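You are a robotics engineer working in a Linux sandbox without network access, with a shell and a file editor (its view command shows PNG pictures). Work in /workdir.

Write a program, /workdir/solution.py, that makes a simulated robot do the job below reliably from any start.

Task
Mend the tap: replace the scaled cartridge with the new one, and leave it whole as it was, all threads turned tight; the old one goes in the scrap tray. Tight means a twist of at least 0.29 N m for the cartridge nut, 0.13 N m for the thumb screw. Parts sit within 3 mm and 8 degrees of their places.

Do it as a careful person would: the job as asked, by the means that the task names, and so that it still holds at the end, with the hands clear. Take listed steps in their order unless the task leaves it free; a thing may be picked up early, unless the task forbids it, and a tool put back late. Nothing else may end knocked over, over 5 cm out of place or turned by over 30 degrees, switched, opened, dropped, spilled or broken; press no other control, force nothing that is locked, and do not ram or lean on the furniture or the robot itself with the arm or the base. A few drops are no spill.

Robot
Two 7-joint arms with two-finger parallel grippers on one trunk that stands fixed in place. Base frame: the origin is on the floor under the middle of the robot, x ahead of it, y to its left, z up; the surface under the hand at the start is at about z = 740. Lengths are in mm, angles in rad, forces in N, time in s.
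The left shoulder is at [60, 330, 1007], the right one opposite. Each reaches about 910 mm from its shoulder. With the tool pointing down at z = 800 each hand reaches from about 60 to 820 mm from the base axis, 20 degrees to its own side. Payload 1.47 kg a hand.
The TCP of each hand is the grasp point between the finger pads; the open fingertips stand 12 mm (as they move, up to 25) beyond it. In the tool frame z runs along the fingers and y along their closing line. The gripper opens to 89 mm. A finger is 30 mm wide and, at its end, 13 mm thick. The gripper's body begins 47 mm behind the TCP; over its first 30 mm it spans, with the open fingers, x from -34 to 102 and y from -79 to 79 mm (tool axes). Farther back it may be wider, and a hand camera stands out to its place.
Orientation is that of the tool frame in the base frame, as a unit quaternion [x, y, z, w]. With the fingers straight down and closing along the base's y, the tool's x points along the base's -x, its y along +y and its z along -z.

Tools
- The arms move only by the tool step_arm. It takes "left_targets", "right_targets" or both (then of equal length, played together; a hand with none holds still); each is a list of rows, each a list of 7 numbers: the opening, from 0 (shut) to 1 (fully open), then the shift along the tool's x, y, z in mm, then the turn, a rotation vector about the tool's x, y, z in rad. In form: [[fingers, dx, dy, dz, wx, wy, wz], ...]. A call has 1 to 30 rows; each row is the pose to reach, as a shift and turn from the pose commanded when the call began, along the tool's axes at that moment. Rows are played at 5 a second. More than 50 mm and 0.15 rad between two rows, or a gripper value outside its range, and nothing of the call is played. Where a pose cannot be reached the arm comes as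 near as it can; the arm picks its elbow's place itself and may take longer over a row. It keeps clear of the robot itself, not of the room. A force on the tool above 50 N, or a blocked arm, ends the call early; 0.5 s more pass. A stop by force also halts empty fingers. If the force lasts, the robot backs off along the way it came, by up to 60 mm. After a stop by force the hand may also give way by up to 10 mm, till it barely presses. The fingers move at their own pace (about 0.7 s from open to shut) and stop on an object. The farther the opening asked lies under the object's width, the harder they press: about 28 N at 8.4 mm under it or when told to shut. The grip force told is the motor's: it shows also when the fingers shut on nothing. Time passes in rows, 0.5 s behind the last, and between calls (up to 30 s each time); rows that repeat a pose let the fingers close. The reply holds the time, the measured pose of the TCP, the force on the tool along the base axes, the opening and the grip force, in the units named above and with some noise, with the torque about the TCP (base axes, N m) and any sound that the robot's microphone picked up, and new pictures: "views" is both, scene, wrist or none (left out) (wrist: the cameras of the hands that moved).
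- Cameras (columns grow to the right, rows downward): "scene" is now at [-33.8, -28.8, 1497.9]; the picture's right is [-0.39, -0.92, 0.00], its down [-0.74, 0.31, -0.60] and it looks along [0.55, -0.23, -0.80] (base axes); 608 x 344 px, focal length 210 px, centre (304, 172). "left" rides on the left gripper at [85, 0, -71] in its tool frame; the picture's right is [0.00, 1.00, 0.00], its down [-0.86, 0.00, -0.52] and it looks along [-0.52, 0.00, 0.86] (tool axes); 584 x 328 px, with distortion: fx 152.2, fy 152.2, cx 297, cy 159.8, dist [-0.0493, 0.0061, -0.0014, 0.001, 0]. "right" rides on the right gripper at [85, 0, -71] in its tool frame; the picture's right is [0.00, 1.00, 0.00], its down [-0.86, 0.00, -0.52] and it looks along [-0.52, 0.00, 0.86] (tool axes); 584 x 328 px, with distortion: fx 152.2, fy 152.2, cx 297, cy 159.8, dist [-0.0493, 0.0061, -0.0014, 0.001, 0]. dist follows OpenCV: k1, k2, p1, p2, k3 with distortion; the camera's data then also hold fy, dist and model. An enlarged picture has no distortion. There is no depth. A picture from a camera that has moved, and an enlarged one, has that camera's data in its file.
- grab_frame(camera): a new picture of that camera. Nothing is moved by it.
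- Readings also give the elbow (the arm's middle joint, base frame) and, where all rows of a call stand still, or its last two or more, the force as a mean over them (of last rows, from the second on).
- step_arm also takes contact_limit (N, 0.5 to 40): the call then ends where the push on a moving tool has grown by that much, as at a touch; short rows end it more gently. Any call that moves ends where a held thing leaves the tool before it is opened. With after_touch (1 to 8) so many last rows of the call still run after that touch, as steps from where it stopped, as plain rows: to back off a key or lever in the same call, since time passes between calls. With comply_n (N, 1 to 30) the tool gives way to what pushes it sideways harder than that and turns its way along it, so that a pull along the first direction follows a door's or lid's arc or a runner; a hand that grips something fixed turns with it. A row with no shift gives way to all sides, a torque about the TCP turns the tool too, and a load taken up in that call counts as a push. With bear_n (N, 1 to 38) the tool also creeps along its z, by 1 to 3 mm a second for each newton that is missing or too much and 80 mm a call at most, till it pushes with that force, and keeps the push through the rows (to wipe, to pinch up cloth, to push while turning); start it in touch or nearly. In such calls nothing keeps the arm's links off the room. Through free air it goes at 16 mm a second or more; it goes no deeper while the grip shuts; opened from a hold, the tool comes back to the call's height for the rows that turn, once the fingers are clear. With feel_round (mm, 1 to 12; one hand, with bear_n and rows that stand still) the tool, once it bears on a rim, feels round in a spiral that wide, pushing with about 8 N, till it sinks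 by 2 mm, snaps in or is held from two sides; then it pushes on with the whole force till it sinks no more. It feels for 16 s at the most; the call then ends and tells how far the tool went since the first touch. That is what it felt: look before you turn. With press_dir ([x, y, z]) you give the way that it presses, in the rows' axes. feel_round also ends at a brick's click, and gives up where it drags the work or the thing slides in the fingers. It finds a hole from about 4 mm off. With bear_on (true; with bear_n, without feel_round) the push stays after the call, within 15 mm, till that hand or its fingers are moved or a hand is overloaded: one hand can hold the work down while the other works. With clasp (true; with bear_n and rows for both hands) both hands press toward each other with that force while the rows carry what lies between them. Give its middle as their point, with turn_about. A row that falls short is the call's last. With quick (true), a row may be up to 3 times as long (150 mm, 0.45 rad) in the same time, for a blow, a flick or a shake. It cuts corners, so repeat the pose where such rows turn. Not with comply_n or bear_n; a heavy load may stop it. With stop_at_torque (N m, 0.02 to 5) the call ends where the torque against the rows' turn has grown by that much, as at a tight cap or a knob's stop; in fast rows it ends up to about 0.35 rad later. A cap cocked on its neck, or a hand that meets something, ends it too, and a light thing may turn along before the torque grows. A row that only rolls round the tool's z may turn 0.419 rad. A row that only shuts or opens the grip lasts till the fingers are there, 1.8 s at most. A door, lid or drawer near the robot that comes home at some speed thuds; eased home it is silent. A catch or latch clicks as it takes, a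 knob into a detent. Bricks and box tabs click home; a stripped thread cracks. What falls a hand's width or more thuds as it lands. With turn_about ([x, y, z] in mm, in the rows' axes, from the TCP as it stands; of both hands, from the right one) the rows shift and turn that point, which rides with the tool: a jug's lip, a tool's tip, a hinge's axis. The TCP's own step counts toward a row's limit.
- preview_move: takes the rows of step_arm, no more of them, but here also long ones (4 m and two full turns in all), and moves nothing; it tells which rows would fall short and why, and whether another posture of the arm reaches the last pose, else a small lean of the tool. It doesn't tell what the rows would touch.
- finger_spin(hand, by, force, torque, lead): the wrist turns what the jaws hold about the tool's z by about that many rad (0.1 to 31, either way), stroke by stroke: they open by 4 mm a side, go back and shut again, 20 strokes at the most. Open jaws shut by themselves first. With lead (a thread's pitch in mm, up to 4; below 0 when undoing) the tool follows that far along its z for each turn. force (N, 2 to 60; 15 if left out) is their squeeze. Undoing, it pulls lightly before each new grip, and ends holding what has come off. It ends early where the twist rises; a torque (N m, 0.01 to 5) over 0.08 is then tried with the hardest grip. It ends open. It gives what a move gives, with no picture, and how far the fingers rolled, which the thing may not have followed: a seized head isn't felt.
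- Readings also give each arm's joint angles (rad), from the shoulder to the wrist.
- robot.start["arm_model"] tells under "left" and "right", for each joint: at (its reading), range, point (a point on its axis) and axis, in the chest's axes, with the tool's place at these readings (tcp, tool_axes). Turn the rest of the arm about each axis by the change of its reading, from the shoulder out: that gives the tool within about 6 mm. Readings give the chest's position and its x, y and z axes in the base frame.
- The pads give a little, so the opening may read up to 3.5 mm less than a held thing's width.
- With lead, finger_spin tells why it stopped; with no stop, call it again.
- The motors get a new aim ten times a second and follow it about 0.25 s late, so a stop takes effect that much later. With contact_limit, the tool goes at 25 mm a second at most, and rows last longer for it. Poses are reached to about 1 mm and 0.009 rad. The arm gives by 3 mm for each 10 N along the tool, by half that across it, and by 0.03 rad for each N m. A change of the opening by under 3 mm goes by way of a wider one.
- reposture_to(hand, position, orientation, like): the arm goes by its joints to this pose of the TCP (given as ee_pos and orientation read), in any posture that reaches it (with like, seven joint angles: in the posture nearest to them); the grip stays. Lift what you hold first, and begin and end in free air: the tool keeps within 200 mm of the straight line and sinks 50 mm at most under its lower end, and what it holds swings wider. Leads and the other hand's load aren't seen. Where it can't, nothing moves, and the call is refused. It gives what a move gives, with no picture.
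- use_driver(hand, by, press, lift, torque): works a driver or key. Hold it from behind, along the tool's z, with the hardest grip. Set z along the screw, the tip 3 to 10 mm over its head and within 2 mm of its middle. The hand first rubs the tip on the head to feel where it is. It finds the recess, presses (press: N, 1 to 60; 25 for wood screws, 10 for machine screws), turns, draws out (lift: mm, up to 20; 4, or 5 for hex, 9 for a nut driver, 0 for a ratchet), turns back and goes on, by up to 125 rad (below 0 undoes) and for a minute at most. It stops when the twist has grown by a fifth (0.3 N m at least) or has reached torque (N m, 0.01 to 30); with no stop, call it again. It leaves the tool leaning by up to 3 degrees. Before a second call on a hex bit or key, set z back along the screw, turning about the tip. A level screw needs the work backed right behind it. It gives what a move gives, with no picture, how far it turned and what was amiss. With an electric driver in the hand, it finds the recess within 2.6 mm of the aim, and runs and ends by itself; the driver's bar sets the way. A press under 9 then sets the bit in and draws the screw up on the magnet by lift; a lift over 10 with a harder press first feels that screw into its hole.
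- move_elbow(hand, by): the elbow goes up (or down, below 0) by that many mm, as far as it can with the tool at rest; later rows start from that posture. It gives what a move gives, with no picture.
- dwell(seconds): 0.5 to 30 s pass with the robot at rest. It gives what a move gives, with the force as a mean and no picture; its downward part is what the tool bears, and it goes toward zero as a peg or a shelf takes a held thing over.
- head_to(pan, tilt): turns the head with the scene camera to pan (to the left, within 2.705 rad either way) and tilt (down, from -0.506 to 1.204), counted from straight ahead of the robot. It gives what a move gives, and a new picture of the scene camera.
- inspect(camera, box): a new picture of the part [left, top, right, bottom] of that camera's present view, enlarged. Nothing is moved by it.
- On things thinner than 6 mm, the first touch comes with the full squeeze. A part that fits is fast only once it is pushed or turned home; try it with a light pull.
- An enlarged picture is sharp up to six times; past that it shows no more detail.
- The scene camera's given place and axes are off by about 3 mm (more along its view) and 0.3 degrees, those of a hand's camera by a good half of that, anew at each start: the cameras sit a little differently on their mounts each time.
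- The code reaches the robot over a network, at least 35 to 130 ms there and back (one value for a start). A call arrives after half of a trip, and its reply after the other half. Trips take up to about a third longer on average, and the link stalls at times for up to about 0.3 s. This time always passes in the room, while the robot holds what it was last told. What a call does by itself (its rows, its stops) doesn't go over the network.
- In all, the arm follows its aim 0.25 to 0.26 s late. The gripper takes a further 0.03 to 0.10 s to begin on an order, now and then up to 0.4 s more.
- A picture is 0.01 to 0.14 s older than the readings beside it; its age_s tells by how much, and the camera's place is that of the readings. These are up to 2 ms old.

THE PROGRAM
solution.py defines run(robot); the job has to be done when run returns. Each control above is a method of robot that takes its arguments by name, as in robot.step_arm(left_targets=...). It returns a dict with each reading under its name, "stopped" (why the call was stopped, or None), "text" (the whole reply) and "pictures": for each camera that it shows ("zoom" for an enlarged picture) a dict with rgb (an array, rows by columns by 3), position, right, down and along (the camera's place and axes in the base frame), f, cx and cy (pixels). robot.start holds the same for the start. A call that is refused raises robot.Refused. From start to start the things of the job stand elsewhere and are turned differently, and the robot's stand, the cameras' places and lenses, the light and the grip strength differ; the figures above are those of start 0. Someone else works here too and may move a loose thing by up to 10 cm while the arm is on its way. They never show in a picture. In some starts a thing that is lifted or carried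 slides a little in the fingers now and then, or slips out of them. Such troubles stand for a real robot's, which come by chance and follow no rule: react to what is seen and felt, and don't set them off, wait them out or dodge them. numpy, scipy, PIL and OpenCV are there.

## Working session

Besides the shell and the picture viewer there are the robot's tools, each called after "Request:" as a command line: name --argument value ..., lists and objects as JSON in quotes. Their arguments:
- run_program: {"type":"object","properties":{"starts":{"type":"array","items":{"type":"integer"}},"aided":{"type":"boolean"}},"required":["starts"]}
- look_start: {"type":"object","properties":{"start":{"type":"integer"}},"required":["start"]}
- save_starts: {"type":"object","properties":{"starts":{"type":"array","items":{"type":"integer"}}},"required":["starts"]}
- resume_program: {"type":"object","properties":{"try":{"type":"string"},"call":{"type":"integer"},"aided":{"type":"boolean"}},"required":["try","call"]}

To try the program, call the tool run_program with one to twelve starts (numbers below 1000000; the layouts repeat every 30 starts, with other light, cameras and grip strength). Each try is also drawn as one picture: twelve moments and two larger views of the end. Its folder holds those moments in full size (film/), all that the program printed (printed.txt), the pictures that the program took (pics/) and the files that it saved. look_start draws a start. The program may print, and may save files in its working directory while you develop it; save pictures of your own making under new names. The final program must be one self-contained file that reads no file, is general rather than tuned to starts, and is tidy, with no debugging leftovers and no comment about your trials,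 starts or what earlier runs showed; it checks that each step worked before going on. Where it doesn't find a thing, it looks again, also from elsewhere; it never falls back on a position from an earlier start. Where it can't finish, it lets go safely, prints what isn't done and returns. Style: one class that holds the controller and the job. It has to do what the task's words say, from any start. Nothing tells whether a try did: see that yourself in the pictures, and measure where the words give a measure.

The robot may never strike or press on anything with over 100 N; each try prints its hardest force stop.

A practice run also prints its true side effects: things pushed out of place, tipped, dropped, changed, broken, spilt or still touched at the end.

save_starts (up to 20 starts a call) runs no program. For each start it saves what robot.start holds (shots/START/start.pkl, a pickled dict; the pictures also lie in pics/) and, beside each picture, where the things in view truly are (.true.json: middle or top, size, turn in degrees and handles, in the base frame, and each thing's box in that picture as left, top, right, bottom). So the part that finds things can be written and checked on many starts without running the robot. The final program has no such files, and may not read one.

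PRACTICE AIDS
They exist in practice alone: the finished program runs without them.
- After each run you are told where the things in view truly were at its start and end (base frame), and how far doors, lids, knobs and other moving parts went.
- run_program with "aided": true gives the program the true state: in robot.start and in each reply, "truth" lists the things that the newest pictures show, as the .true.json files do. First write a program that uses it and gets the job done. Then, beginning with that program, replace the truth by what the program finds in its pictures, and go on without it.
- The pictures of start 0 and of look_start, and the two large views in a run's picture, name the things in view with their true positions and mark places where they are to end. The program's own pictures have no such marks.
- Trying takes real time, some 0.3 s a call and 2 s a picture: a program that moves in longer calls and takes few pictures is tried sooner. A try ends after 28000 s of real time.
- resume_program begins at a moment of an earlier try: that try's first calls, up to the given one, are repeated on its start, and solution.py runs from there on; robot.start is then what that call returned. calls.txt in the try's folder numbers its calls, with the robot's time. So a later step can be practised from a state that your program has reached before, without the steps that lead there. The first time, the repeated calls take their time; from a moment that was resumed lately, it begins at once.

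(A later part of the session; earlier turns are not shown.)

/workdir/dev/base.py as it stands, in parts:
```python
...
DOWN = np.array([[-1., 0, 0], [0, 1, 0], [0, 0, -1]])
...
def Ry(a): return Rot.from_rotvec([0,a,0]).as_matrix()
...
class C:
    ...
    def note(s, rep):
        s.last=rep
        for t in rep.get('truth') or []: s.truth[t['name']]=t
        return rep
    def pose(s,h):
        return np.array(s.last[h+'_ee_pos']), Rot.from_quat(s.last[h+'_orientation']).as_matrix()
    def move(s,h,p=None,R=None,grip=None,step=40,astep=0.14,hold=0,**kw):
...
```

View /workdir/runs/005_start0/film.png

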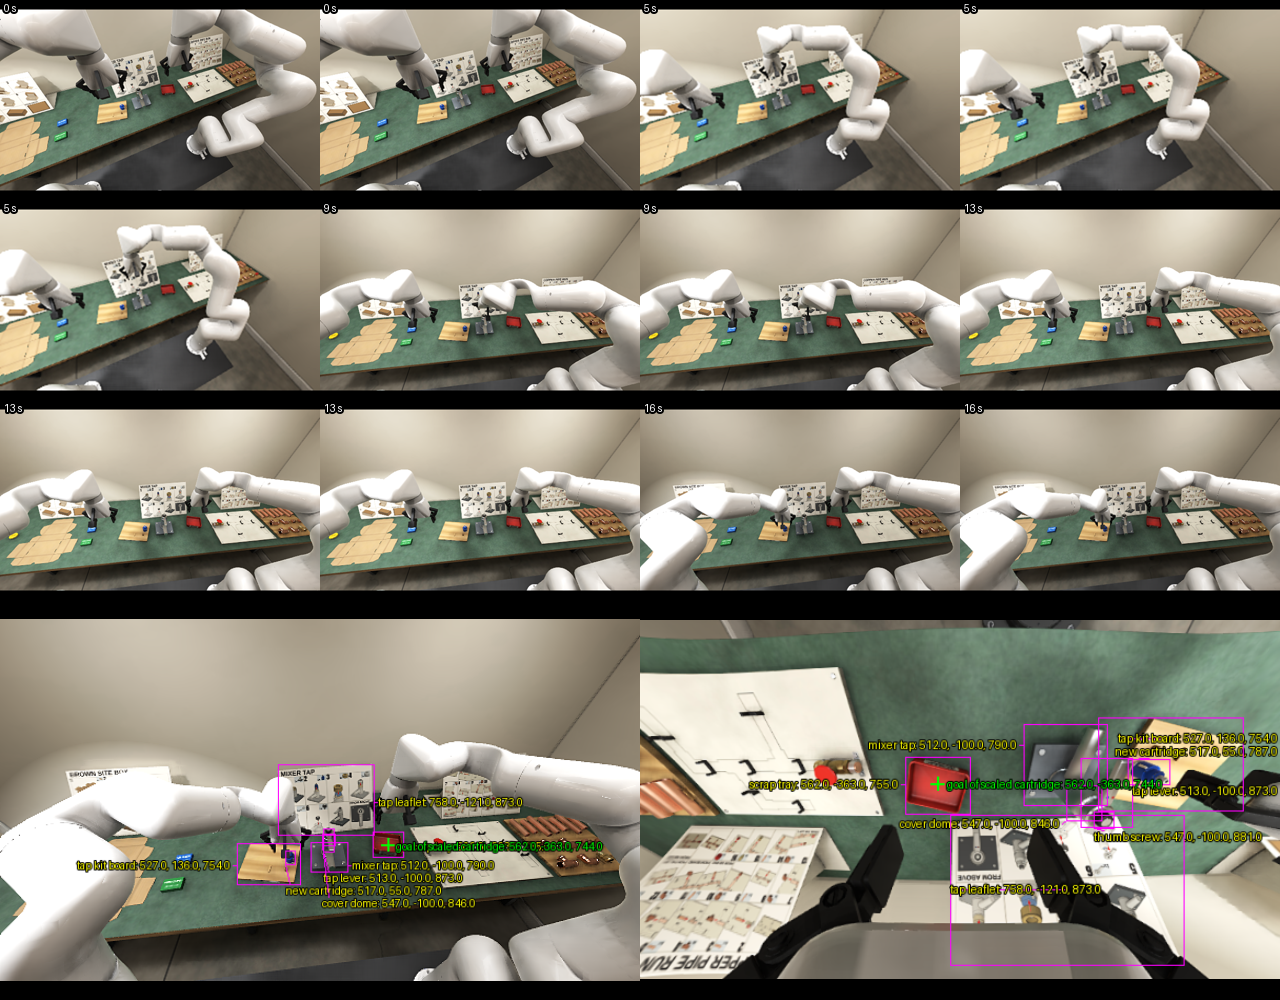

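```bash
cd /workdir; cat > dev/mont.py <<'E'
import sys,cv2,numpy as np,os
# usage: mont.py out cols scale files...  (prefix r: rotates by 180)
out,cols,sc=sys.argv[1],int(sys.argv[2]),float(sys.argv[3]); ims=[]
for f in sys.argv[4:]:
    rot=f.startswith('r:'); f=f[2:] if rot else f
    im=cv2.imread(f)
    if rot: im=im[::-1,::-1]
    im=cv2.resize(im,None,fx=sc,fy=sc,interpolation=cv2.INTER_CUBIC if sc>=1 else cv2.INTER_AREA)
    cv2.putText(im,os.path.basename(f)[:-4],(3,14),0,0.45,(0,255,255),1); ims.append(im)
H=max(i.shape[0] for i in ims);W=max(i.shape[1] for i in ims)
rows=-(-len(ims)//cols); M=np.zeros((H*rows,W*cols,3),np.uint8)
for k,i in enumerate(ims): M[k//cols*H:k//cols*H+i.shape[0],k%cols*W:k%cols*W+i.shape[1]]=i
cv2.imwrite(out,M)
E
P=runs/005_start0/pics; python3 dev/mont.py pics/a.png 2 1.4 r:$P/007_right.png r:$P/008_zoom.png r:$P/011_right.png r:$P/012_zoom.png r:$P/016_left.png r:$P/017_zoom.png
```

```text
(no output)
```

View /workdir/pics/a.png

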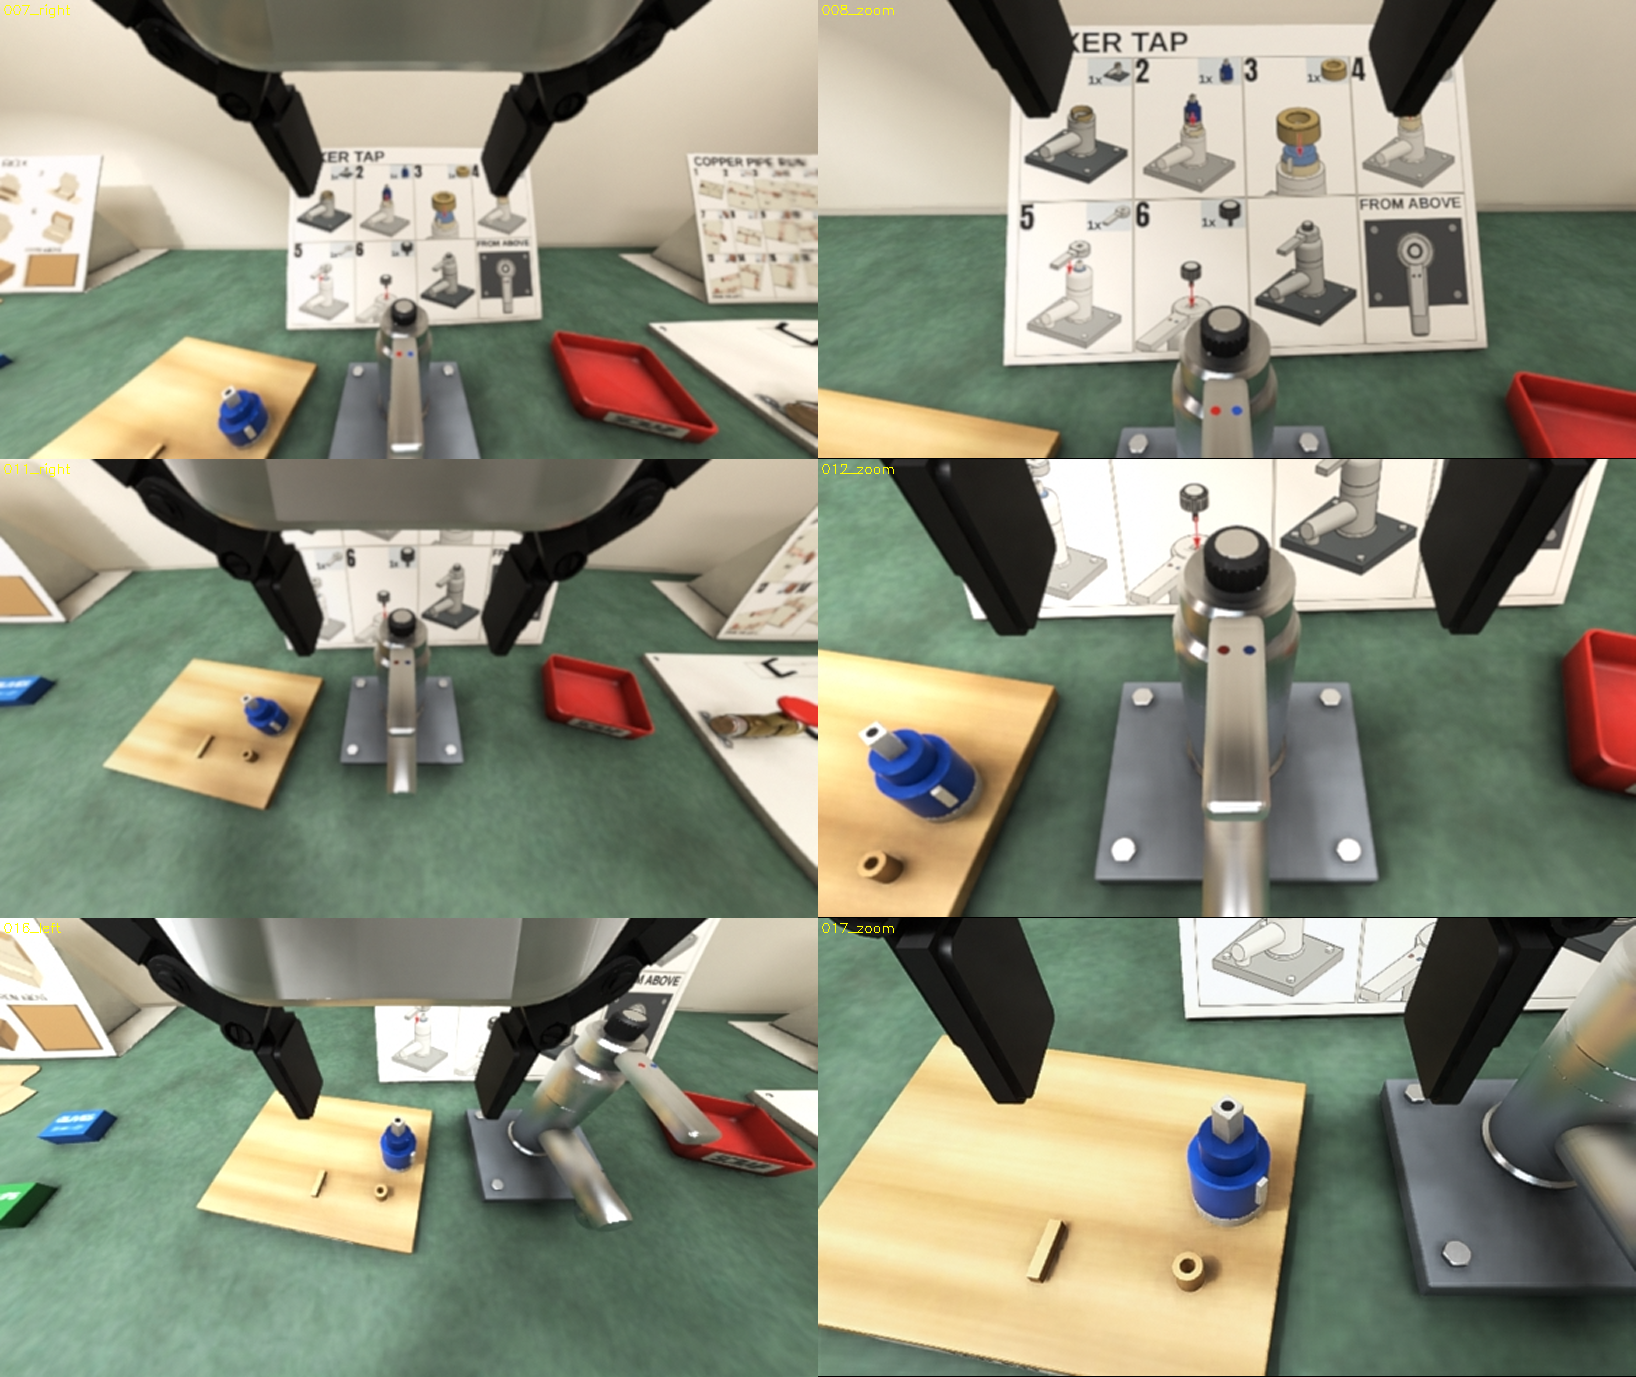

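```bash
cd /workdir; cat > dev/e2.py <<'E'
def zoom_at(c,cam,P,half):
    h=cam
    p,R=c.pose(h); o=p+R@np.array([85,0,-71.]); ax=R@np.array([[0,1,0],[-0.8556,0,-0.5178],[-0.5178,0,0.8556]]).T
    q=ax.T@(np.array(P)-o); x,y=q[0]/q[2],q[1]/q[2]; r2=x*x+y*y; k=1-0.0493*r2+0.0061*r2*r2
    u,v=297+152.2*x*k,160+152.2*y*k; s=152.2*half/q[2]
    return c.note(c.r.inspect(camera=cam,box=[int(max(0,u-s*1.78)),int(max(0,v-s)),int(min(584,u+s*1.78)),int(min(328,v+s))]))
def run(robot):
    c=C(robot)
    c.move('left',[400,250,1050],DOWN)
    c.move('right',[620,-120,1040],Ry(-0.7)@DOWN)
    for P in ([760,-20,920],[760,-220,920],[700,-20,810],[700,-220,810]):
        zoom_at(c,'right',P,60)
    c.move('right',[400,-250,950],DOWN)
    c.move('right',[400,-250,790],DOWN)
    for g in (1,0.8,0.65,0.55,0.45,0.35,0.25,0.12,0):
        c.move('right',[400,-250,775],DOWN,grip=g,hold=4)
        r=c.move('right',[400,-250,745],DOWN,step=2,contact_limit=3,hold=0)
        r=c.note(robot.dwell(seconds=0.6))
        print('GRIP',g,r['right_width'],r['right_ee_pos'],r['right_ft_force'])
        c.move('right',[400,-250,775],DOWN)
    print(r['text'])
E
cat dev/base.py dev/e2.py > solution.py
```

```text
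(no output)
```

Request:
run_program --starts '[0]' --aided true

```text
start 0: the program crashed; ended at 5 s after 3 calls; force stops 0; side effects: none; picture: runs/006_start0/film.png
truly, at the start (base frame, mm): new cartridge middle [517.0, 55.0, 787.0], turned -41.0 degrees; tap lever middle [513.0, -100.0, 873.0], turned -90.0 degrees; cover dome middle [547.0, -100.0, 846.0], turned -90.0 degrees; thumb screw middle [547.0, -100.0, 881.0], turned -90.0 degrees; scrap top [562.0, -363.0, 744.0], turned -105.0 degrees; scrap tray middle [562.0, -363.0, 755.0], turned -105.0 degrees; mixer tap middle [512.0, -100.0, 790.0], turned -90.0 degrees
truly, at the end (base frame, mm): new cartridge middle [517.0, 55.0, 787.0], turned -41.0 degrees; tap lever middle [513.0, -100.0, 873.0], turned -90.0 degrees; cover dome middle [547.0, -100.0, 846.0], turned -90.0 degrees; thumb screw middle [547.0, -100.0, 881.0], turned -90.0 degrees; scrap top [562.0, -363.0, 744.0], turned -105.0 degrees; tap leaflet middle [758.0, -121.0, 873.0], turned -88.0 degrees; mixer tap middle [512.0, -100.0, 790.0], turned -90.0 degrees; tap kit board middle [527.0, 136.0, 754.0], turned -100.0 degrees; scrap tray middle [562.0, -363.0, 755.0], turned -105.0 degrees; clip pack middle [462.0, 490.0, 749.0], turned -86.0 degrees; olive pack middle [572.0, 490.0, 749.0], turned -86.0 degrees
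left move [ 400.  250. 1050.] -> [400.3, 249.8, 1050.1] F [-0.4, -0.1, -0.5] M [-0.03, -0.04, 0.01] w 88.7 0.1 
right move [ 620. -120. 1040.] -> [618.4, -120.8, 1039.0] F [0.1, 1.0, 0.9] M [-0.06, -0.01, -0.04] w 88.6 0.1 
Traceback (most recent call last):
  File "solution.py", line 45, in run
    zoom_at(c,'right',P,60)
    ~~~~~~~^^^^^^^^^^^^^^^^
  File "solution.py", line 36, in zoom_at
    p,R=c.pose(h); o=p+R@np.array([85,0,-71.]); ax=R@np.array([[0,1,0],[-0.8556,0,-0.5178],[-0.5178,0,0.8556]]).T
        ~~~~~~^^^
  File "solution.py", line 18, in pose
    return np.array(s.last[h+'_ee_pos']), Rot.from_quat(s.last[h+'_orientation']).as_matrix()
                    ~~~~~~^^^^^^^^^^^^^
KeyError: 'right_ee_pos'
```

```bash
cd /workdir; python3 - <<'E'
s=open('dev/base.py').read()
s=s.replace("        s.last=rep\n","        s.last={**s.last,**rep}\n")
open('dev/base.py','w').write(s)
E
cat dev/base.py dev/e2.py > solution.py
```

```text
(no output)
```

Request:
run_program --starts '[0]' --aided true

```text
start 0: the program ran to its end; ended at 62 s after 44 calls; force stops 0; side effects: none; picture: runs/007_start0/film.png
truly, at the start (base frame, mm): new cartridge middle [517.0, 55.0, 787.0], turned -41.0 degrees; tap lever middle [513.0, -100.0, 873.0], turned -90.0 degrees; cover dome middle [547.0, -100.0, 846.0], turned -90.0 degrees; thumb screw middle [547.0, -100.0, 881.0], turned -90.0 degrees; scrap top [562.0, -363.0, 744.0], turned -105.0 degrees; scrap tray middle [562.0, -363.0, 755.0], turned -105.0 degrees; mixer tap middle [512.0, -100.0, 790.0], turned -90.0 degrees
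truly, at the end (base frame, mm): new cartridge middle [517.0, 55.0, 787.0], turned -41.0 degrees; tap lever middle [513.0, -100.0, 873.0], turned -90.0 degrees; cover dome middle [547.0, -100.0, 846.0], turned -90.0 degrees; thumb screw middle [547.0, -100.0, 881.0], turned -90.0 degrees; scrap top [562.0, -363.0, 744.0], turned -105.0 degrees; mixer tap middle [512.0, -100.0, 790.0], turned -90.0 degrees; scrap tray middle [562.0, -363.0, 755.0], turned -105.0 degrees; tap kit board middle [527.0, 136.0, 754.0], turned -100.0 degrees; tap leaflet middle [758.0, -121.0, 873.0], turned -88.0 degrees; clip pack middle [462.0, 490.0, 749.0], turned -86.0 degrees; olive pack middle [572.0, 490.0, 749.0], turned -86.0 degrees
249.2, 775.1] F [0.3, -0.1, -1.0] M [-0.02, 0.0, 0.02] w 31.1 0.1 
right move [ 400. -250.  775.] -> [400.4, -250.5, 775.3] F [0.6, 0.5, -0.5] M [0.03, -0.04, 0.0] w 22.1 0.0 
right move [ 400. -250.  745.] -> [400.0, -250.1, 765.2] F [0.2, 0.4, 1.0] M [-0.01, -0.01, -0.01] w 22.1 0.1 stopped in row 7 (right hand): the force on the tool changed by as much as was asked; the commanded pose now lies on the row's line, as far along as the tool got
GRIP 0.25 22.1 [400.0, -250.2, 765.2] [0.5, 0.0, 1.0]
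right move [ 400. -250.  775.] -> [400.3, -249.8, 774.9] F [-0.3, 0.3, 0.5] M [-0.03, 0.0, -0.01] w 22.1 0.1 
right move [ 400. -250.  775.] -> [400.7, -250.8, 774.5] F [0.0, 0.1, 0.2] M [0.01, -0.01, -0.03] w 10.9 0.1 
right move [ 400. -250.  745.] -> [400.3, -251.2, 765.3] F [-0.4, -0.1, -0.2] M [0.0, -0.02, 0.01] w 10.9 0.1 stopped in row 7 (right hand): the force on the tool changed by as much as was asked; the commanded pose now lies on the row's line, as far along as the tool got
GRIP 0.12 10.9 [400.4, -251.2, 765.3] [-0.2, 0.5, 0.4]
right move [ 400. -250.  775.] -> [399.4, -249.7, 775.4] F [-0.5, 0.1, -0.6] M [0.01, 0.01, -0.03] w 10.9 0.1 
right move [ 400. -250.  775.] -> [400.0, -249.3, 774.9] F [0.7, 0.0, 0.0] M [-0.03, -0.03, -0.01] w 0.0 23.1 
right move [ 400. -250.  745.] -> [400.5, -249.4, 764.5] F [-0.8, -0.8, 0.8] M [-0.01, 0.03, 0.01] w 0.0 22.4 stopped in row 7 (right hand): the force on the tool changed by as much as was asked; the commanded pose now lies on the row's line, as far along as the tool got
GRIP 0 0.0 [400.5, -249.3, 764.5] [-0.2, -0.6, 0.8]
right move [ 400. -250.  775.] -> [399.6, -250.3, 774.2] F [0.0, 0.4, 0.3] M [0.03, 0.03, -0.01] w 0.0 22.1 
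t: 61.0
left_ee_pos: [399.6, 251.1, 1049.3]
left_orientation: [-0.001, 1.0, 0.0, 0.0]
left_ft_force: [0.5, 0.7, 0.6]
left_mean force: [0.05, 0.1, -0.1]
left_moment: [0.05, 0.0, -0.02]
left_width: 88.7
left_grasp_force: 0.2
left_joint angles: [0.562, -0.464, -0.267, 2.231, -0.122, 1.363, -2.794]
left_elbow: [-3.6, 385.7, 1293.0]
right_ee_pos: [400.5, -249.3, 764.5]
right_orientation: [0.0, 1.0, 0.002, -0.002]
right_ft_force: [-0.2, -0.6, 0.8]
right_mean force: [-0.24, -0.2, 0.53]
right_moment: [-0.01, 0.01, 0.01]
right_width: 0.0
right_grasp_force: 22.7
right_joint angles: [1.88, -0.473, -1.773, 2.62, -0.88, 0.613, -2.279]
right_elbow: [153.9, -451.1, 1263.6]
chest position: [0.1, 0.1, 1006.8]
chest axes: [[1.0, 0.0, 0.0], [0.0, 1.0, 0.0], [0.0, 0.0, 1.0]]
head pan, tilt: [-0.4, 0.929]
```

```bash
cd /workdir; grep GRIP runs/007_start0/printed.txt; P=runs/007_start0/pics; ls $P; python3 dev/mont.py pics/a.png 2 1.3 $(for f in $P/*zoom.png; do echo r:$f; done)
```

```text
GRIP 1 88.6 [399.0, -249.6, 752.3] [-0.2, -0.6, -0.2]
GRIP 0.8 71.1 [400.0, -249.8, 758.5] [0.2, -0.1, 0.3]
GRIP 0.65 58.1 [399.2, -250.1, 761.6] [-0.8, 1.2, 0.8]
GRIP 0.55 48.9 [400.8, -249.6, 763.2] [0.2, 0.6, 0.1]
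GRIP 0.45 40.0 [400.3, -250.4, 764.2] [0.0, -0.7, 0.4]
GRIP 0.35 31.1 [399.3, -250.5, 764.9] [-0.6, -0.7, 0.1]
GRIP 0.25 22.1 [400.0, -250.2, 765.2] [0.5, 0.0, 1.0]
GRIP 0.12 10.9 [400.4, -251.2, 765.3] [-0.2, 0.5, 0.4]
GRIP 0 0.0 [400.5, -249.3, 764.5] [-0.2, -0.6, 0.8]
000_left.json
000_left.png
000_right.json
000_right.png
000_scene.json
000_scene.png
003_zoom.json
003_zoom.png
004_zoom.json
004_zoom.png
005_zoom.json
005_zoom.png
006_zoom.json
006_zoom.png
```

View /workdir/pics/a.png

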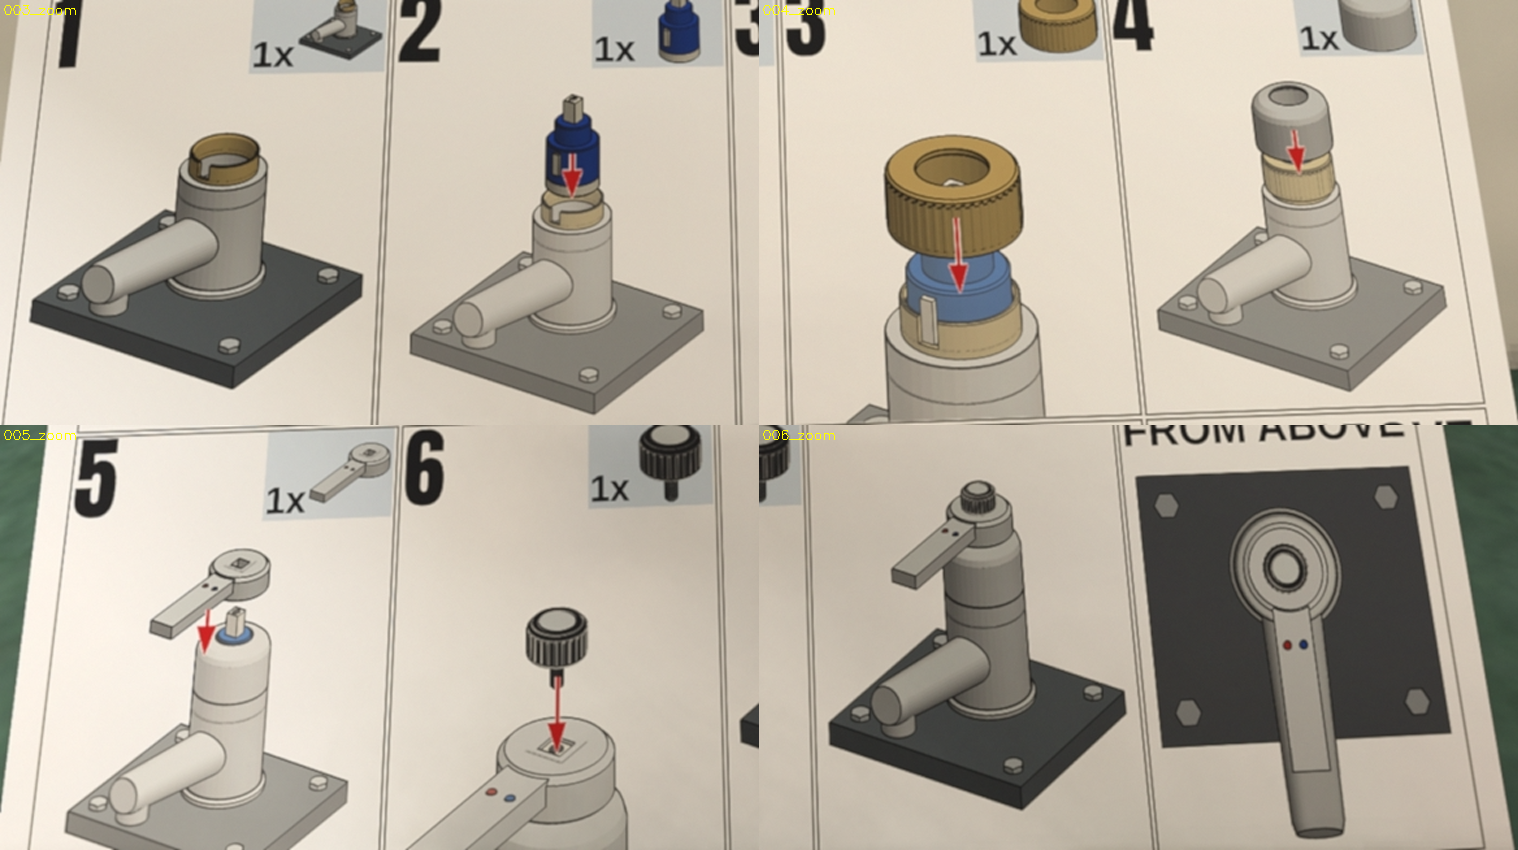

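```bash
cd /workdir; cat >> dev/base.py <<'E'
    def fine(s,h,p,R=None,n=2,tol=0.25,**kw):
        for i in range(n+1):
            r=s.move(h,p,R,**kw)
            if np.linalg.norm(s.pose(h)[0]-p)<tol or r['stopped']: break
        return r
    def spin(s,h,**kw):
        r=s.note(s.r.finger_spin(hand=h,**kw)); s.grip[h]=r[h+'_width']/88.7
        print('SPIN',kw,{k:v for k,v in r.items() if k not in('text','pictures','truth') and not k.startswith(('left' if h=='right' else 'right','chest','head'))})
        print('   TEXT',[l for l in r['text'].split('\n') if not l.startswith(('left_','right_','chest','head'))])
        return r
    def show(s,*names):
        for n in names:
            t=s.truth.get(n); print('  TRUTH',{k:v for k,v in t.items() if k!='box'} if t else None)
def zoom_at(c,cam,P,half):
    h=cam
    p,R=c.pose(h); o=p+R@np.array([85,0,-71.]); ax=R@np.array([[0,1,0],[-0.8556,0,-0.5178],[-0.5178,0,0.8556]]).T
    q=ax.T@(np.array(P)-o); x,y=q[0]/q[2],q[1]/q[2]; r2=x*x+y*y; k=1-0.0493*r2+0.0061*r2*r2
    u,v=297+152.2*x*k,160+152.2*y*k; s=152.2*half/q[2]
    return c.note(c.r.inspect(camera=cam,box=[int(max(0,u-s*1.78)),int(max(0,v-s)),int(min(584,u+s*1.78)),int(min(328,v+s))]))
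E
cat > dev/e3.py <<'E'
def run(robot):
    c=C(robot); L='left'
    X,Y=547,-100
    c.move('right',[380,-420,1050],DOWN)
    c.move(L,[X,Y,960],DOWN,grip=0.5)
    for i in range(4): c.move(L,[X,Y,940],DOWN)
    zoom_at(c,L,[X,Y,885],40)
    c.fine(L,[X,Y,909],DOWN)
    zoom_at(c,L,[X,Y,885],40)
    c.move(L,grip=0.15,hold=4)
    c.spin(L,by=-6,force=15,torque=0.5,lead=-0.8)
    zoom_at(c,L,[X,Y,885],40); c.show('thumb screw')
    c.spin(L,by=-30,force=15,lead=-0.8)
    zoom_at(c,L,[X,Y,885],40); c.show('thumb screw')
E
cat dev/base.py dev/e3.py > solution.py
```

```text
(no output)
```

Request:
run_program --starts '[0]' --aided true

```text
start 0: the program ran to its end; ended at 101 s after 16 calls; force stops 0; side effects: none; picture: runs/008_start0/film.png
truly, at the start (base frame, mm): new cartridge middle [517.0, 55.0, 787.0], turned -41.0 degrees; tap lever middle [513.0, -100.0, 873.0], turned -90.0 degrees; cover dome middle [547.0, -100.0, 846.0], turned -90.0 degrees; thumb screw middle [547.0, -100.0, 881.0], turned -90.0 degrees; scrap top [562.0, -363.0, 744.0], turned -105.0 degrees; scrap tray middle [562.0, -363.0, 755.0], turned -105.0 degrees; mixer tap middle [512.0, -100.0, 790.0], turned -90.0 degrees
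truly, at the end (base frame, mm): new cartridge middle [517.0, 55.0, 787.0], turned -41.0 degrees; tap lever middle [513.0, -100.0, 872.0], turned -90.0 degrees; cover dome middle [547.0, -100.0, 846.0], turned -90.0 degrees; thumb screw middle [547.0, -100.0, 884.0], turned 44.0 degrees; scrap top [562.0, -363.0, 744.0], turned -105.0 degrees; mixer tap middle [512.0, -100.0, 790.0], turned -90.0 degrees; tap leaflet middle [758.0, -121.0, 873.0], turned -88.0 degrees; tap kit board middle [527.0, 136.0, 754.0], turned -100.0 degrees; scrap tray middle [562.0, -363.0, 755.0], turned -105.0 degrees
right move [ 380. -420. 1050.] -> [379.0, -420.1, 1051.2] F [0.5, -0.6, 0.4] M [-0.01, 0.01, -0.04] w 88.6 0.1 
left move [ 547. -100.  960.] -> [545.6, -100.0, 960.0] F [-0.1, 0.6, -0.3] M [-0.02, 0.01, 0.02] w 44.6 0.0 
left move [ 547. -100.  940.] -> [547.5, -100.6, 939.8] F [-0.2, -0.3, -0.3] M [0.0, 0.01, 0.01] w 44.6 0.1 
left move [ 547. -100.  940.] -> [547.5, -100.6, 939.8] F [-0.5, -0.4, 0.5] M [0.05, -0.02, 0.02] w 44.6 0.0 
left move [ 547. -100.  940.] -> [547.8, -99.7, 940.8] F [-0.2, 1.2, -0.2] M [0.02, -0.01, -0.02] w 44.6 0.0 
left move [ 547. -100.  940.] -> [546.7, -99.3, 939.9] F [0.4, -0.4, 0.5] M [0.01, -0.01, 0.01] w 44.6 0.1 
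left move [ 547. -100.  909.] -> [548.1, -99.1, 908.1] F [-0.2, 1.0, -0.2] M [0.01, -0.05, -0.01] w 44.6 0.0 
left move [ 547. -100.  909.] -> [547.0, -100.4, 909.5] F [0.2, -0.2, 0.9] M [0.02, -0.01, -0.02] w 44.6 0.1 
left move [ 547. -100.  909.] -> [547.0, -100.3, 909.4] F [-0.8, -0.6, -0.3] M [0.0, -0.01, 0.01] w 44.6 0.2 
left move [ 547.  -100.3  909.4] -> [546.9, -99.8, 908.1] F [0.8, 0.2, 0.6] M [0.0, -0.04, 0.02] w 21.7 24.7 
SPIN {'by': -6, 'force': 15, 'torque': 0.5, 'lead': -0.8} {'stopped': None, 't': 36.8, 'left_ee_pos': [546.6, -99.6, 909.0], 'left_orientation': [0.991, -0.137, 0.0, 0.003], 'left_ft_force': [0.2, 0.0, 0.8], 'left_mean force': [-0.07, 0.08, -0.11], 'left_moment': [-0.04, 0.01, 0.0], 'left_width': 32.6, 'left_grasp_force': 0.0, 'left_joint angles': [0.862, 0.686, -0.213, 1.25, 0.147, 1.216, 0.372], 'left_elbow': [215.7, 165.9, 1197.8], 'fingers rolled': -6.004, 'strokes': 3}
   TEXT ['t: 36.8', 'fingers rolled: -6.004', 'strokes: 3']
  TRUTH {'name': 'thumb screw', 'centre': [547.0, -100.0, 882.0], 'size': [22.0, 22.0, 25.0], 'yaw': -106.0, 'tilt': 0, 'foot_top_z': [870.0, 895.0]}
SPIN {'by': -30, 'force': 15, 'lead': -0.8} {'stopped': None, 't': 100.6, 'left_ee_pos': [547.1, -99.9, 911.1], 'left_orientation': [0.387, 0.922, -0.001, 0.002], 'left_ft_force': [-0.2, 0.2, 0.1], 'left_mean force': [-0.09, 0.26, -0.29], 'left_moment': [0.03, 0.03, -0.02], 'left_width': 32.6, 'left_grasp_force': 0.1, 'left_joint angles': [0.976, 0.71, -0.387, 1.239, 0.264, 1.237, 2.934], 'left_elbow': [202.3, 152.8, 1199.1], 'fingers rolled': -15.184, 'strokes': 6}
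   TEXT ['t: 100.6', 'fingers rolled: -15.184', 'strokes: 6']
  TRUTH {'name': 'thumb screw', 'centre': [547.0, -100.0, 884.0], 'size': [22.0, 22.0, 25.0], 'yaw': 44.0, 'tilt': 0, 'foot_top_z': [872.0, 897.0]}
```

```bash
cd /workdir; cat > dev/e4.py <<'E'
def run(robot):
    c=C(robot); L='left'
    X,Y=547,-100
    print(robot.start.keys())
    c.note(robot.dwell(seconds=0.5))
    for i in range(5):
        r=c.spin(L,by=-30,force=15,lead=-1.0)
        zoom_at(c,L,[X,Y,885],40); c.show('thumb screw')
        if r['left_grasp_force']>3: break
    c.grip[L]=0.1
    p,R=c.pose(L)
    c.move(L,p+[0,0,30],step=5,contact_limit=8)
    zoom_at(c,L,[X,Y,895],40); c.show('thumb screw')
E
cat dev/base.py dev/e4.py > solution.py; sed -i 's/s.grip={h:min(1,robot.start\[h+._width.\]\/88.7)/s.grip={h:min(1,robot.start.get(h+"_width",88.7)\/88.7)/' dev/base.py; cat dev/base.py dev/e4.py > solution.py; grep -n "s.grip=" solution.py
```

```text
10:        s.r = robot; s.last = robot.start; s.grip={h:min(1,robot.start.get(h+"_width",88.7)/88.7) for h in ('left','right')}
```

Request:
resume_program --try "runs/008_start0" --call 15 --aided true

```text
start 0: the program ran to its end; ended at 134 s after 5 calls; force stops 0; side effects: mt screw is still touched; picture: runs/009_start0/film.png
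truly, at the start (base frame, mm): new cartridge middle [517.0, 55.0, 787.0], turned -41.0 degrees; tap lever middle [513.0, -100.0, 873.0], turned -90.0 degrees; cover dome middle [547.0, -100.0, 846.0], turned -90.0 degrees; thumb screw middle [547.0, -100.0, 881.0], turned -90.0 degrees; scrap top [562.0, -363.0, 744.0], turned -105.0 degrees; scrap tray middle [562.0, -363.0, 755.0], turned -105.0 degrees; mixer tap middle [512.0, -100.0, 790.0], turned -90.0 degrees
truly, at the end (base frame, mm): new cartridge middle [517.0, 55.0, 787.0], turned -41.0 degrees; tap lever middle [513.0, -100.0, 872.0], turned -90.0 degrees; cover dome middle [547.0, -100.0, 846.0], turned -90.0 degrees; thumb screw middle [547.0, -100.0, 920.0], turned 35.0 degrees; scaled cartridge middle [546.0, -100.0, 848.0], turned -90.0 degrees; scrap top [562.0, -363.0, 744.0], turned -105.0 degrees; mixer tap middle [512.0, -100.0, 790.0], turned -90.0 degrees; tap leaflet middle [758.0, -121.0, 873.0], turned -88.0 degrees; tap kit board middle [527.0, 136.0, 754.0], turned -100.0 degrees; scrap tray middle [562.0, -363.0, 755.0], turned -105.0 degrees
dict_keys(['stopped', 'text', 't', 'left_ee_pos', 'left_orientation', 'left_ft_force', 'left_mean force', 'left_moment', 'left_width', 'left_grasp_force', 'left_joint angles', 'left_elbow', 'right_ee_pos', 'right_orientation', 'right_ft_force', 'right_mean force', 'right_moment', 'right_width', 'right_grasp_force', 'right_joint angles', 'right_elbow', 'chest position', 'chest axes', 'head pan, tilt', 'fingers rolled', 'strokes', 'truth', 'pictures', 'arm_model'])
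SPIN {'by': -30, 'force': 15, 'lead': -1.0} {'stopped': 'it has come off its thread and is still held', 't': 131.4, 'left_ee_pos': [546.7, -100.1, 918.3], 'left_orientation': [0.456, 0.89, 0.0, 0.006], 'left_ft_force': [-0.7, 0.0, 0.2], 'left_moment': [0.02, 0.01, -0.02], 'left_width': 21.5, 'left_grasp_force': 28.2, 'left_joint angles': [0.934, 0.686, -0.319, 1.244, 0.209, 1.232, 2.81], 'left_elbow': [209.4, 158.2, 1203.5], 'fingers rolled': -6.109, 'strokes': 3}
   TEXT ['t: 131.4', 'fingers rolled: -6.109', 'strokes: 3', 'stopped: it has come off its thread and is still held']
  TRUTH {'name': 'thumb screw', 'centre': [547.0, -100.0, 889.0], 'size': [22.0, 22.0, 25.0], 'yaw': 35.0, 'tilt': 1, 'foot_top_z': [877.0, 902.0]}
left move [ 546.7 -100.1  948.3] -> [546.5, -99.6, 948.3] F [-0.5, -0.1, -0.1] M [0.01, 0.02, 0.01] w 21.5 28.1 
  TRUTH {'name': 'thumb screw', 'centre': [547.0, -100.0, 920.0], 'size': [22.0, 22.0, 25.0], 'yaw': 35.0, 'tilt': 1, 'foot_top_z': [907.0, 932.0]}
```

```bash
cd /workdir; cat > dev/geo.py <<'E'
import json,cv2,numpy as np
class Pic:
    def __init__(s,path):
        s.bgr=cv2.imread(path+'.png'); d=json.load(open(path+'.json')); s.d=d
        s.o=np.array(d['position']); s.A=np.array([d['right'],d['down'],d['along']]); s.f=d['f']; s.c=np.array([d['cx'],d['cy']]); s.dist=d.get('dist')
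    def ray(s,uv):
        x=(np.array(uv,float)-s.c)/s.f
        if s.dist is not None: x=cv2.undistortPoints(x.reshape(1,1,2),np.eye(3),np.array(s.dist)).ravel()
        return s.A.T@np.array([*x,1])
    def on(s,uv,z):
        r=s.ray(uv); return s.o+r*(z-s.o[2])/r[2]
    def px(s,P):
        q=(np.atleast_2d(P)-s.o)@s.A.T
        if s.dist is not None: return cv2.projectPoints(q,np.zeros(3),np.zeros(3),np.array([[s.f,0,s.c[0]],[0,s.f,s.c[1]],[0,0,1]]),np.array(s.dist))[0].reshape(-1,2)
        return q[:,:2]/q[:,2:]*s.f+s.c
E
python3 - <<'E'
import sys; sys.path.insert(0,'dev')
from geo import *
p=Pic('runs/005_start0/pics/017_zoom'); print(p.d,p.bgr.shape)
def uv(x,y): return [583-(x-818)/1.4, 327-(y-918)/1.4]
a=np.radians(-100); Rb=np.array([[np.cos(a),-np.sin(a)],[np.sin(a),np.cos(a)]])
for n,xy,z in [('socket',(1187,1266),769),('bar a',(1036,1277),762),('bar b',(1056,1222),762),('stem',(1227,1105),820),('corner',(1305,1083),754),('corner',(945,1040),754)]:
    P=p.on(uv(*xy),z); print(n,P.round(1),(Rb.T@(P[:2]-[527,136])).round(1))
E
python3 dev/mont.py pics/a.png 2 1.3 r:runs/008_start0/pics/007_zoom.png $(for f in runs/009_start0/pics/*zoom.png; do echo r:$f; done)
```

```text
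{'position': [403.8, 53.9, 953.9], 'right': [-0.0016, 1.0, 0.0001], 'down': [0.8554, 0.0013, 0.518], 'along': [0.518, 0.0009, -0.8554], 'f': 346.9, 'cx': 285.1, 'cy': 138.7, 'age_s': 0.047} (327, 584, 3)
socket [476.   73.4 769. ] [ 70.5 -39.3]
bar a [473.8 136.2 762. ] [  9.  -52.4]
bar b [499.1 132.8 762. ] [  8.  -26.9]
stem [516.8  57.  820. ] [79.6  3.7]
corner [588.2  15.8 754. ] [107.7  81.1]
corner [621.4 223.8 754. ] [-102.8   77.7][ WARN:0@0.018] global loadsave.cpp:275 findDecoder imread_('runs/008_start0/pics/007_zoom.png'): can't open/read file: check file path/integrity
Traceback (most recent call last):
  File "/workdir/dev/mont.py", line 7, in <module>
    if rot: im=im[::-1,::-1]
               ~~^^^^^^^^^^^
TypeError: 'NoneType' object is not subscriptable
```

View /workdir/pics/a.png

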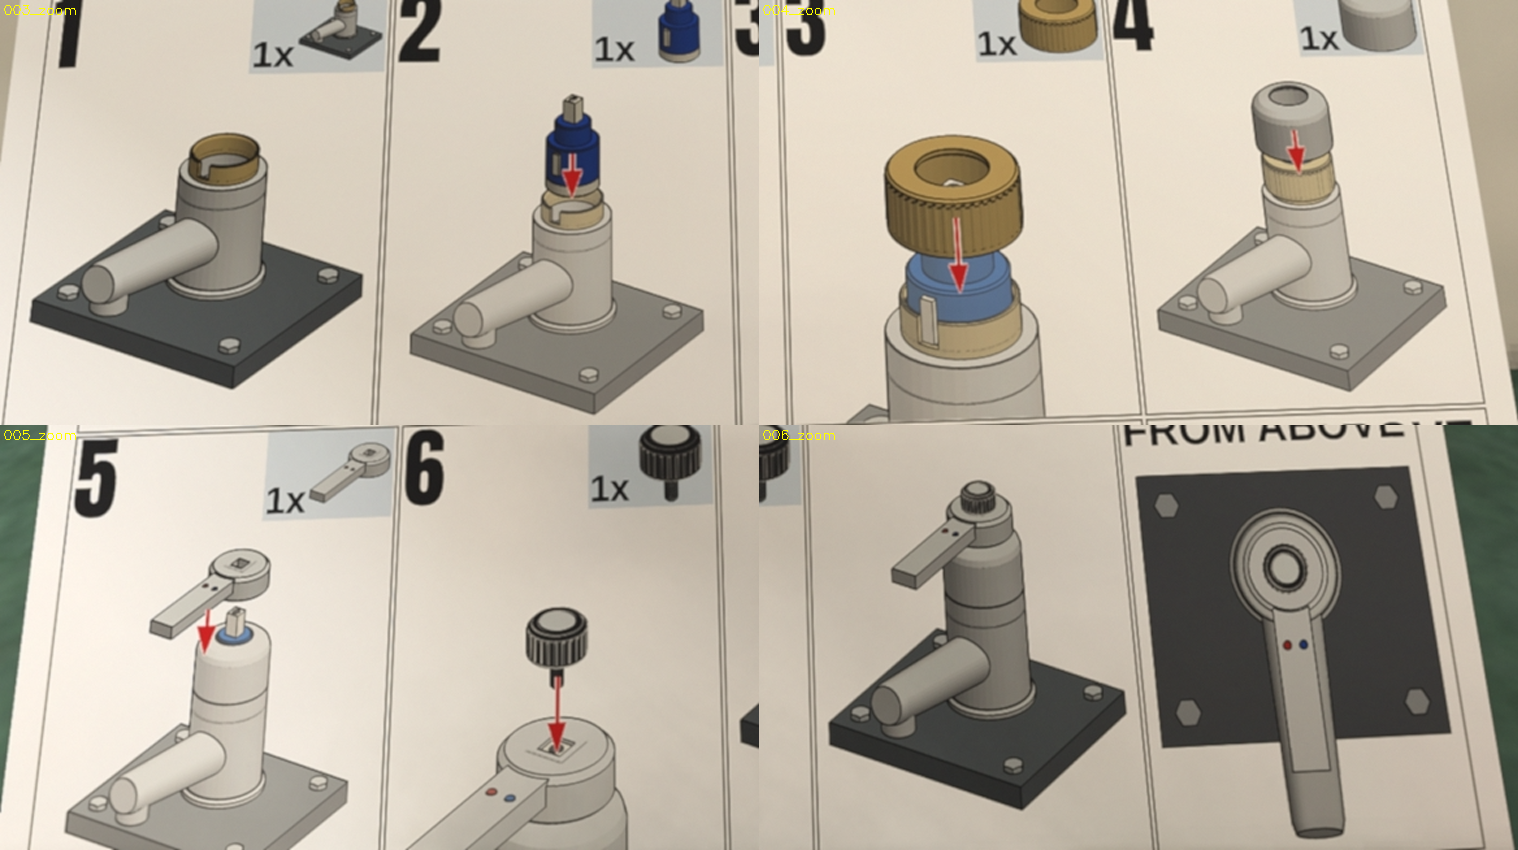

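```bash
cd /workdir; cat runs/009_start0/calls.txt; ls runs/00[89]_start0/pics/*zoom.png; python3 dev/mont.py pics/a.png 2 1 $(for f in runs/008_start0/pics/*zoom.png | head -2; do echo r:$f; done) 2>/dev/null
```

```text
bash: syntax error near unexpected token `|' while looking for matching `)'
bash: `cd /workdir; cat runs/009_start0/calls.txt; ls runs/00[89]_start0/pics/*zoom.png; python3 dev/mont.py pics/a.png 2 1 $(for f in runs/008_start0/pics/*zoom.png | head -2; do echo r:$f; done) 2>/dev/null'
```

```bash
cd /workdir; python3 dev/mont.py pics/a.png 2 1 $(ls runs/008_start0/pics/*zoom.png | head -2 | sed 's/^/r:/') $(ls runs/009_start0/pics/*zoom.png | tail -2 | sed 's/^/r:/')
```

```text
(no output)
```

View /workdir/pics/a.png

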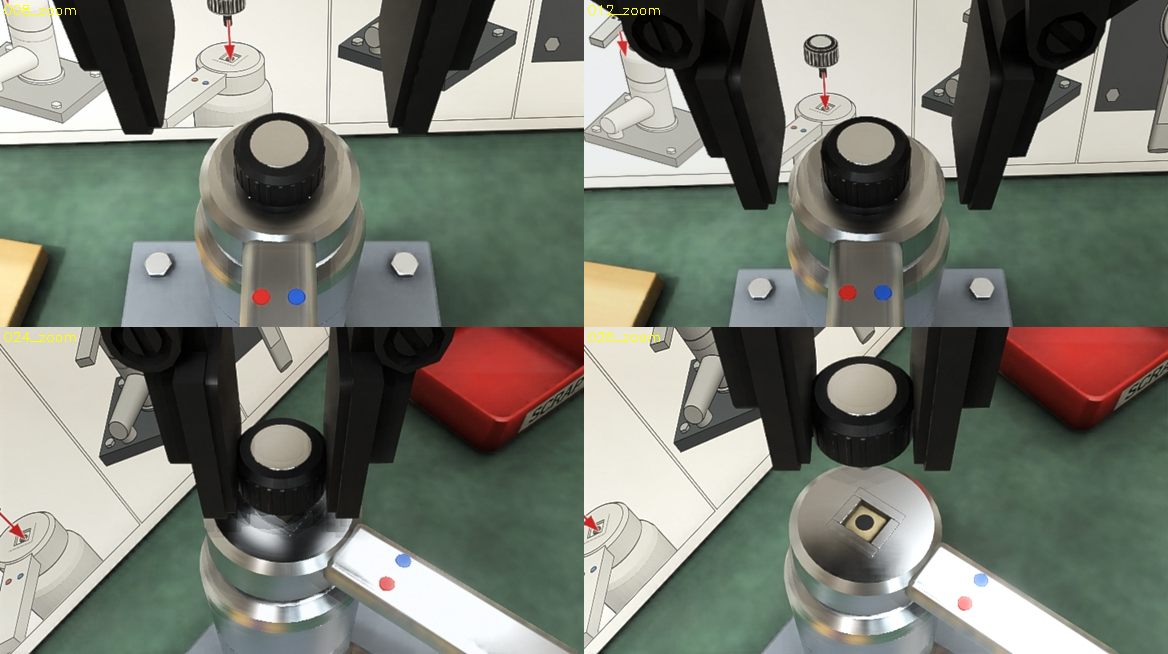

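```bash
cd /workdir; cat runs/009_start0/calls.txt | tail -6; cat > dev/e5.py <<'E'
def run(robot):
    c=C(robot); L='left'
    X,Y=547,-100
    c.note(robot.dwell(seconds=0.5)); c.grip[L]=0.1
    S=np.array([475.4,74.0,0])
    c.move(L,[X,Y,960],DOWN,astep=0.15)
    zoom_at(c,L,[X,Y,900],60)
    c.move(L,S+[0,0,960],DOWN)
    c.move(L,S+[0,0,840],DOWN)
    zoom_at(c,L,S+[0,0,780],50)
    c.fine(L,S+[0,0,815],DOWN,n=1,tol=0.6)
    zoom_at(c,L,S+[0,0,775],30); c.show('thumb screw')
    r=c.move(L,S+[0,0,795],DOWN,step=3,contact_limit=3)
    c.move(L,grip=0.4,hold=2)
    c.move(L,S+[0,0,860],DOWN)
    zoom_at(c,L,S+[0,0,780],40); c.show('thumb screw')
    c.move(L,S+[0,0,960],DOWN)
    c.move(L,[X,Y,950],DOWN,grip=0.7)
    zoom_at(c,L,[X,Y,880],40)
    c.fine(L,[X,Y,891],DOWN,n=1,tol=0.6)
    c.move(L,grip=0.25,hold=4)
    zoom_at(c,L,[X,Y,875],40)
    c.move(L,[X,Y,920],DOWN,step=4,contact_limit=20)
    zoom_at(c,L,[X,Y,885],50); c.show('tap lever','cover dome','scaled cartridge')
    c.move(L,[X,Y,950],DOWN)
    zoom_at(c,L,[X,Y,885],50); c.show('tap lever')
    # lever on the bench
    P=np.array([420,-10,0])
    c.move(L,P+[0,0,950],DOWN)
    c.move(L,P+[0,0,780],DOWN)
    c.move(L,P+[0,0,760],DOWN,step=3,contact_limit=3)
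    c.move(L,grip=0.7,hold=2)
    c.move(L,P+[0,0,850],DOWN)
    zoom_at(c,L,P+[-30,0,750],70); c.show('tap lever')
    c.move(L,P+[0,0,950],DOWN)
    c.move(L,[X,Y,950],DOWN,grip=0.8)
    zoom_at(c,L,[X,Y,865],40)
    c.fine(L,[X,Y,865],DOWN,n=1,tol=0.6)
    c.move(L,grip=0.4,hold=4)
    zoom_at(c,L,[X,Y,850],40)
    c.move(L,[X,Y,925],DOWN,step=4,contact_limit=25)
    zoom_at(c,L,[X,Y,865],50); c.show('cover dome','scaled cartridge'); print(c.truth.keys())
E
cat dev/base.py dev/e5.py > solution.py
```

```text
15 100.8 s finger_spin
16 101.8 s dwell
17 131.4 s finger_spin
18 131.4 s inspect
19 133.5 s step_arm
20 133.6 s inspect
```

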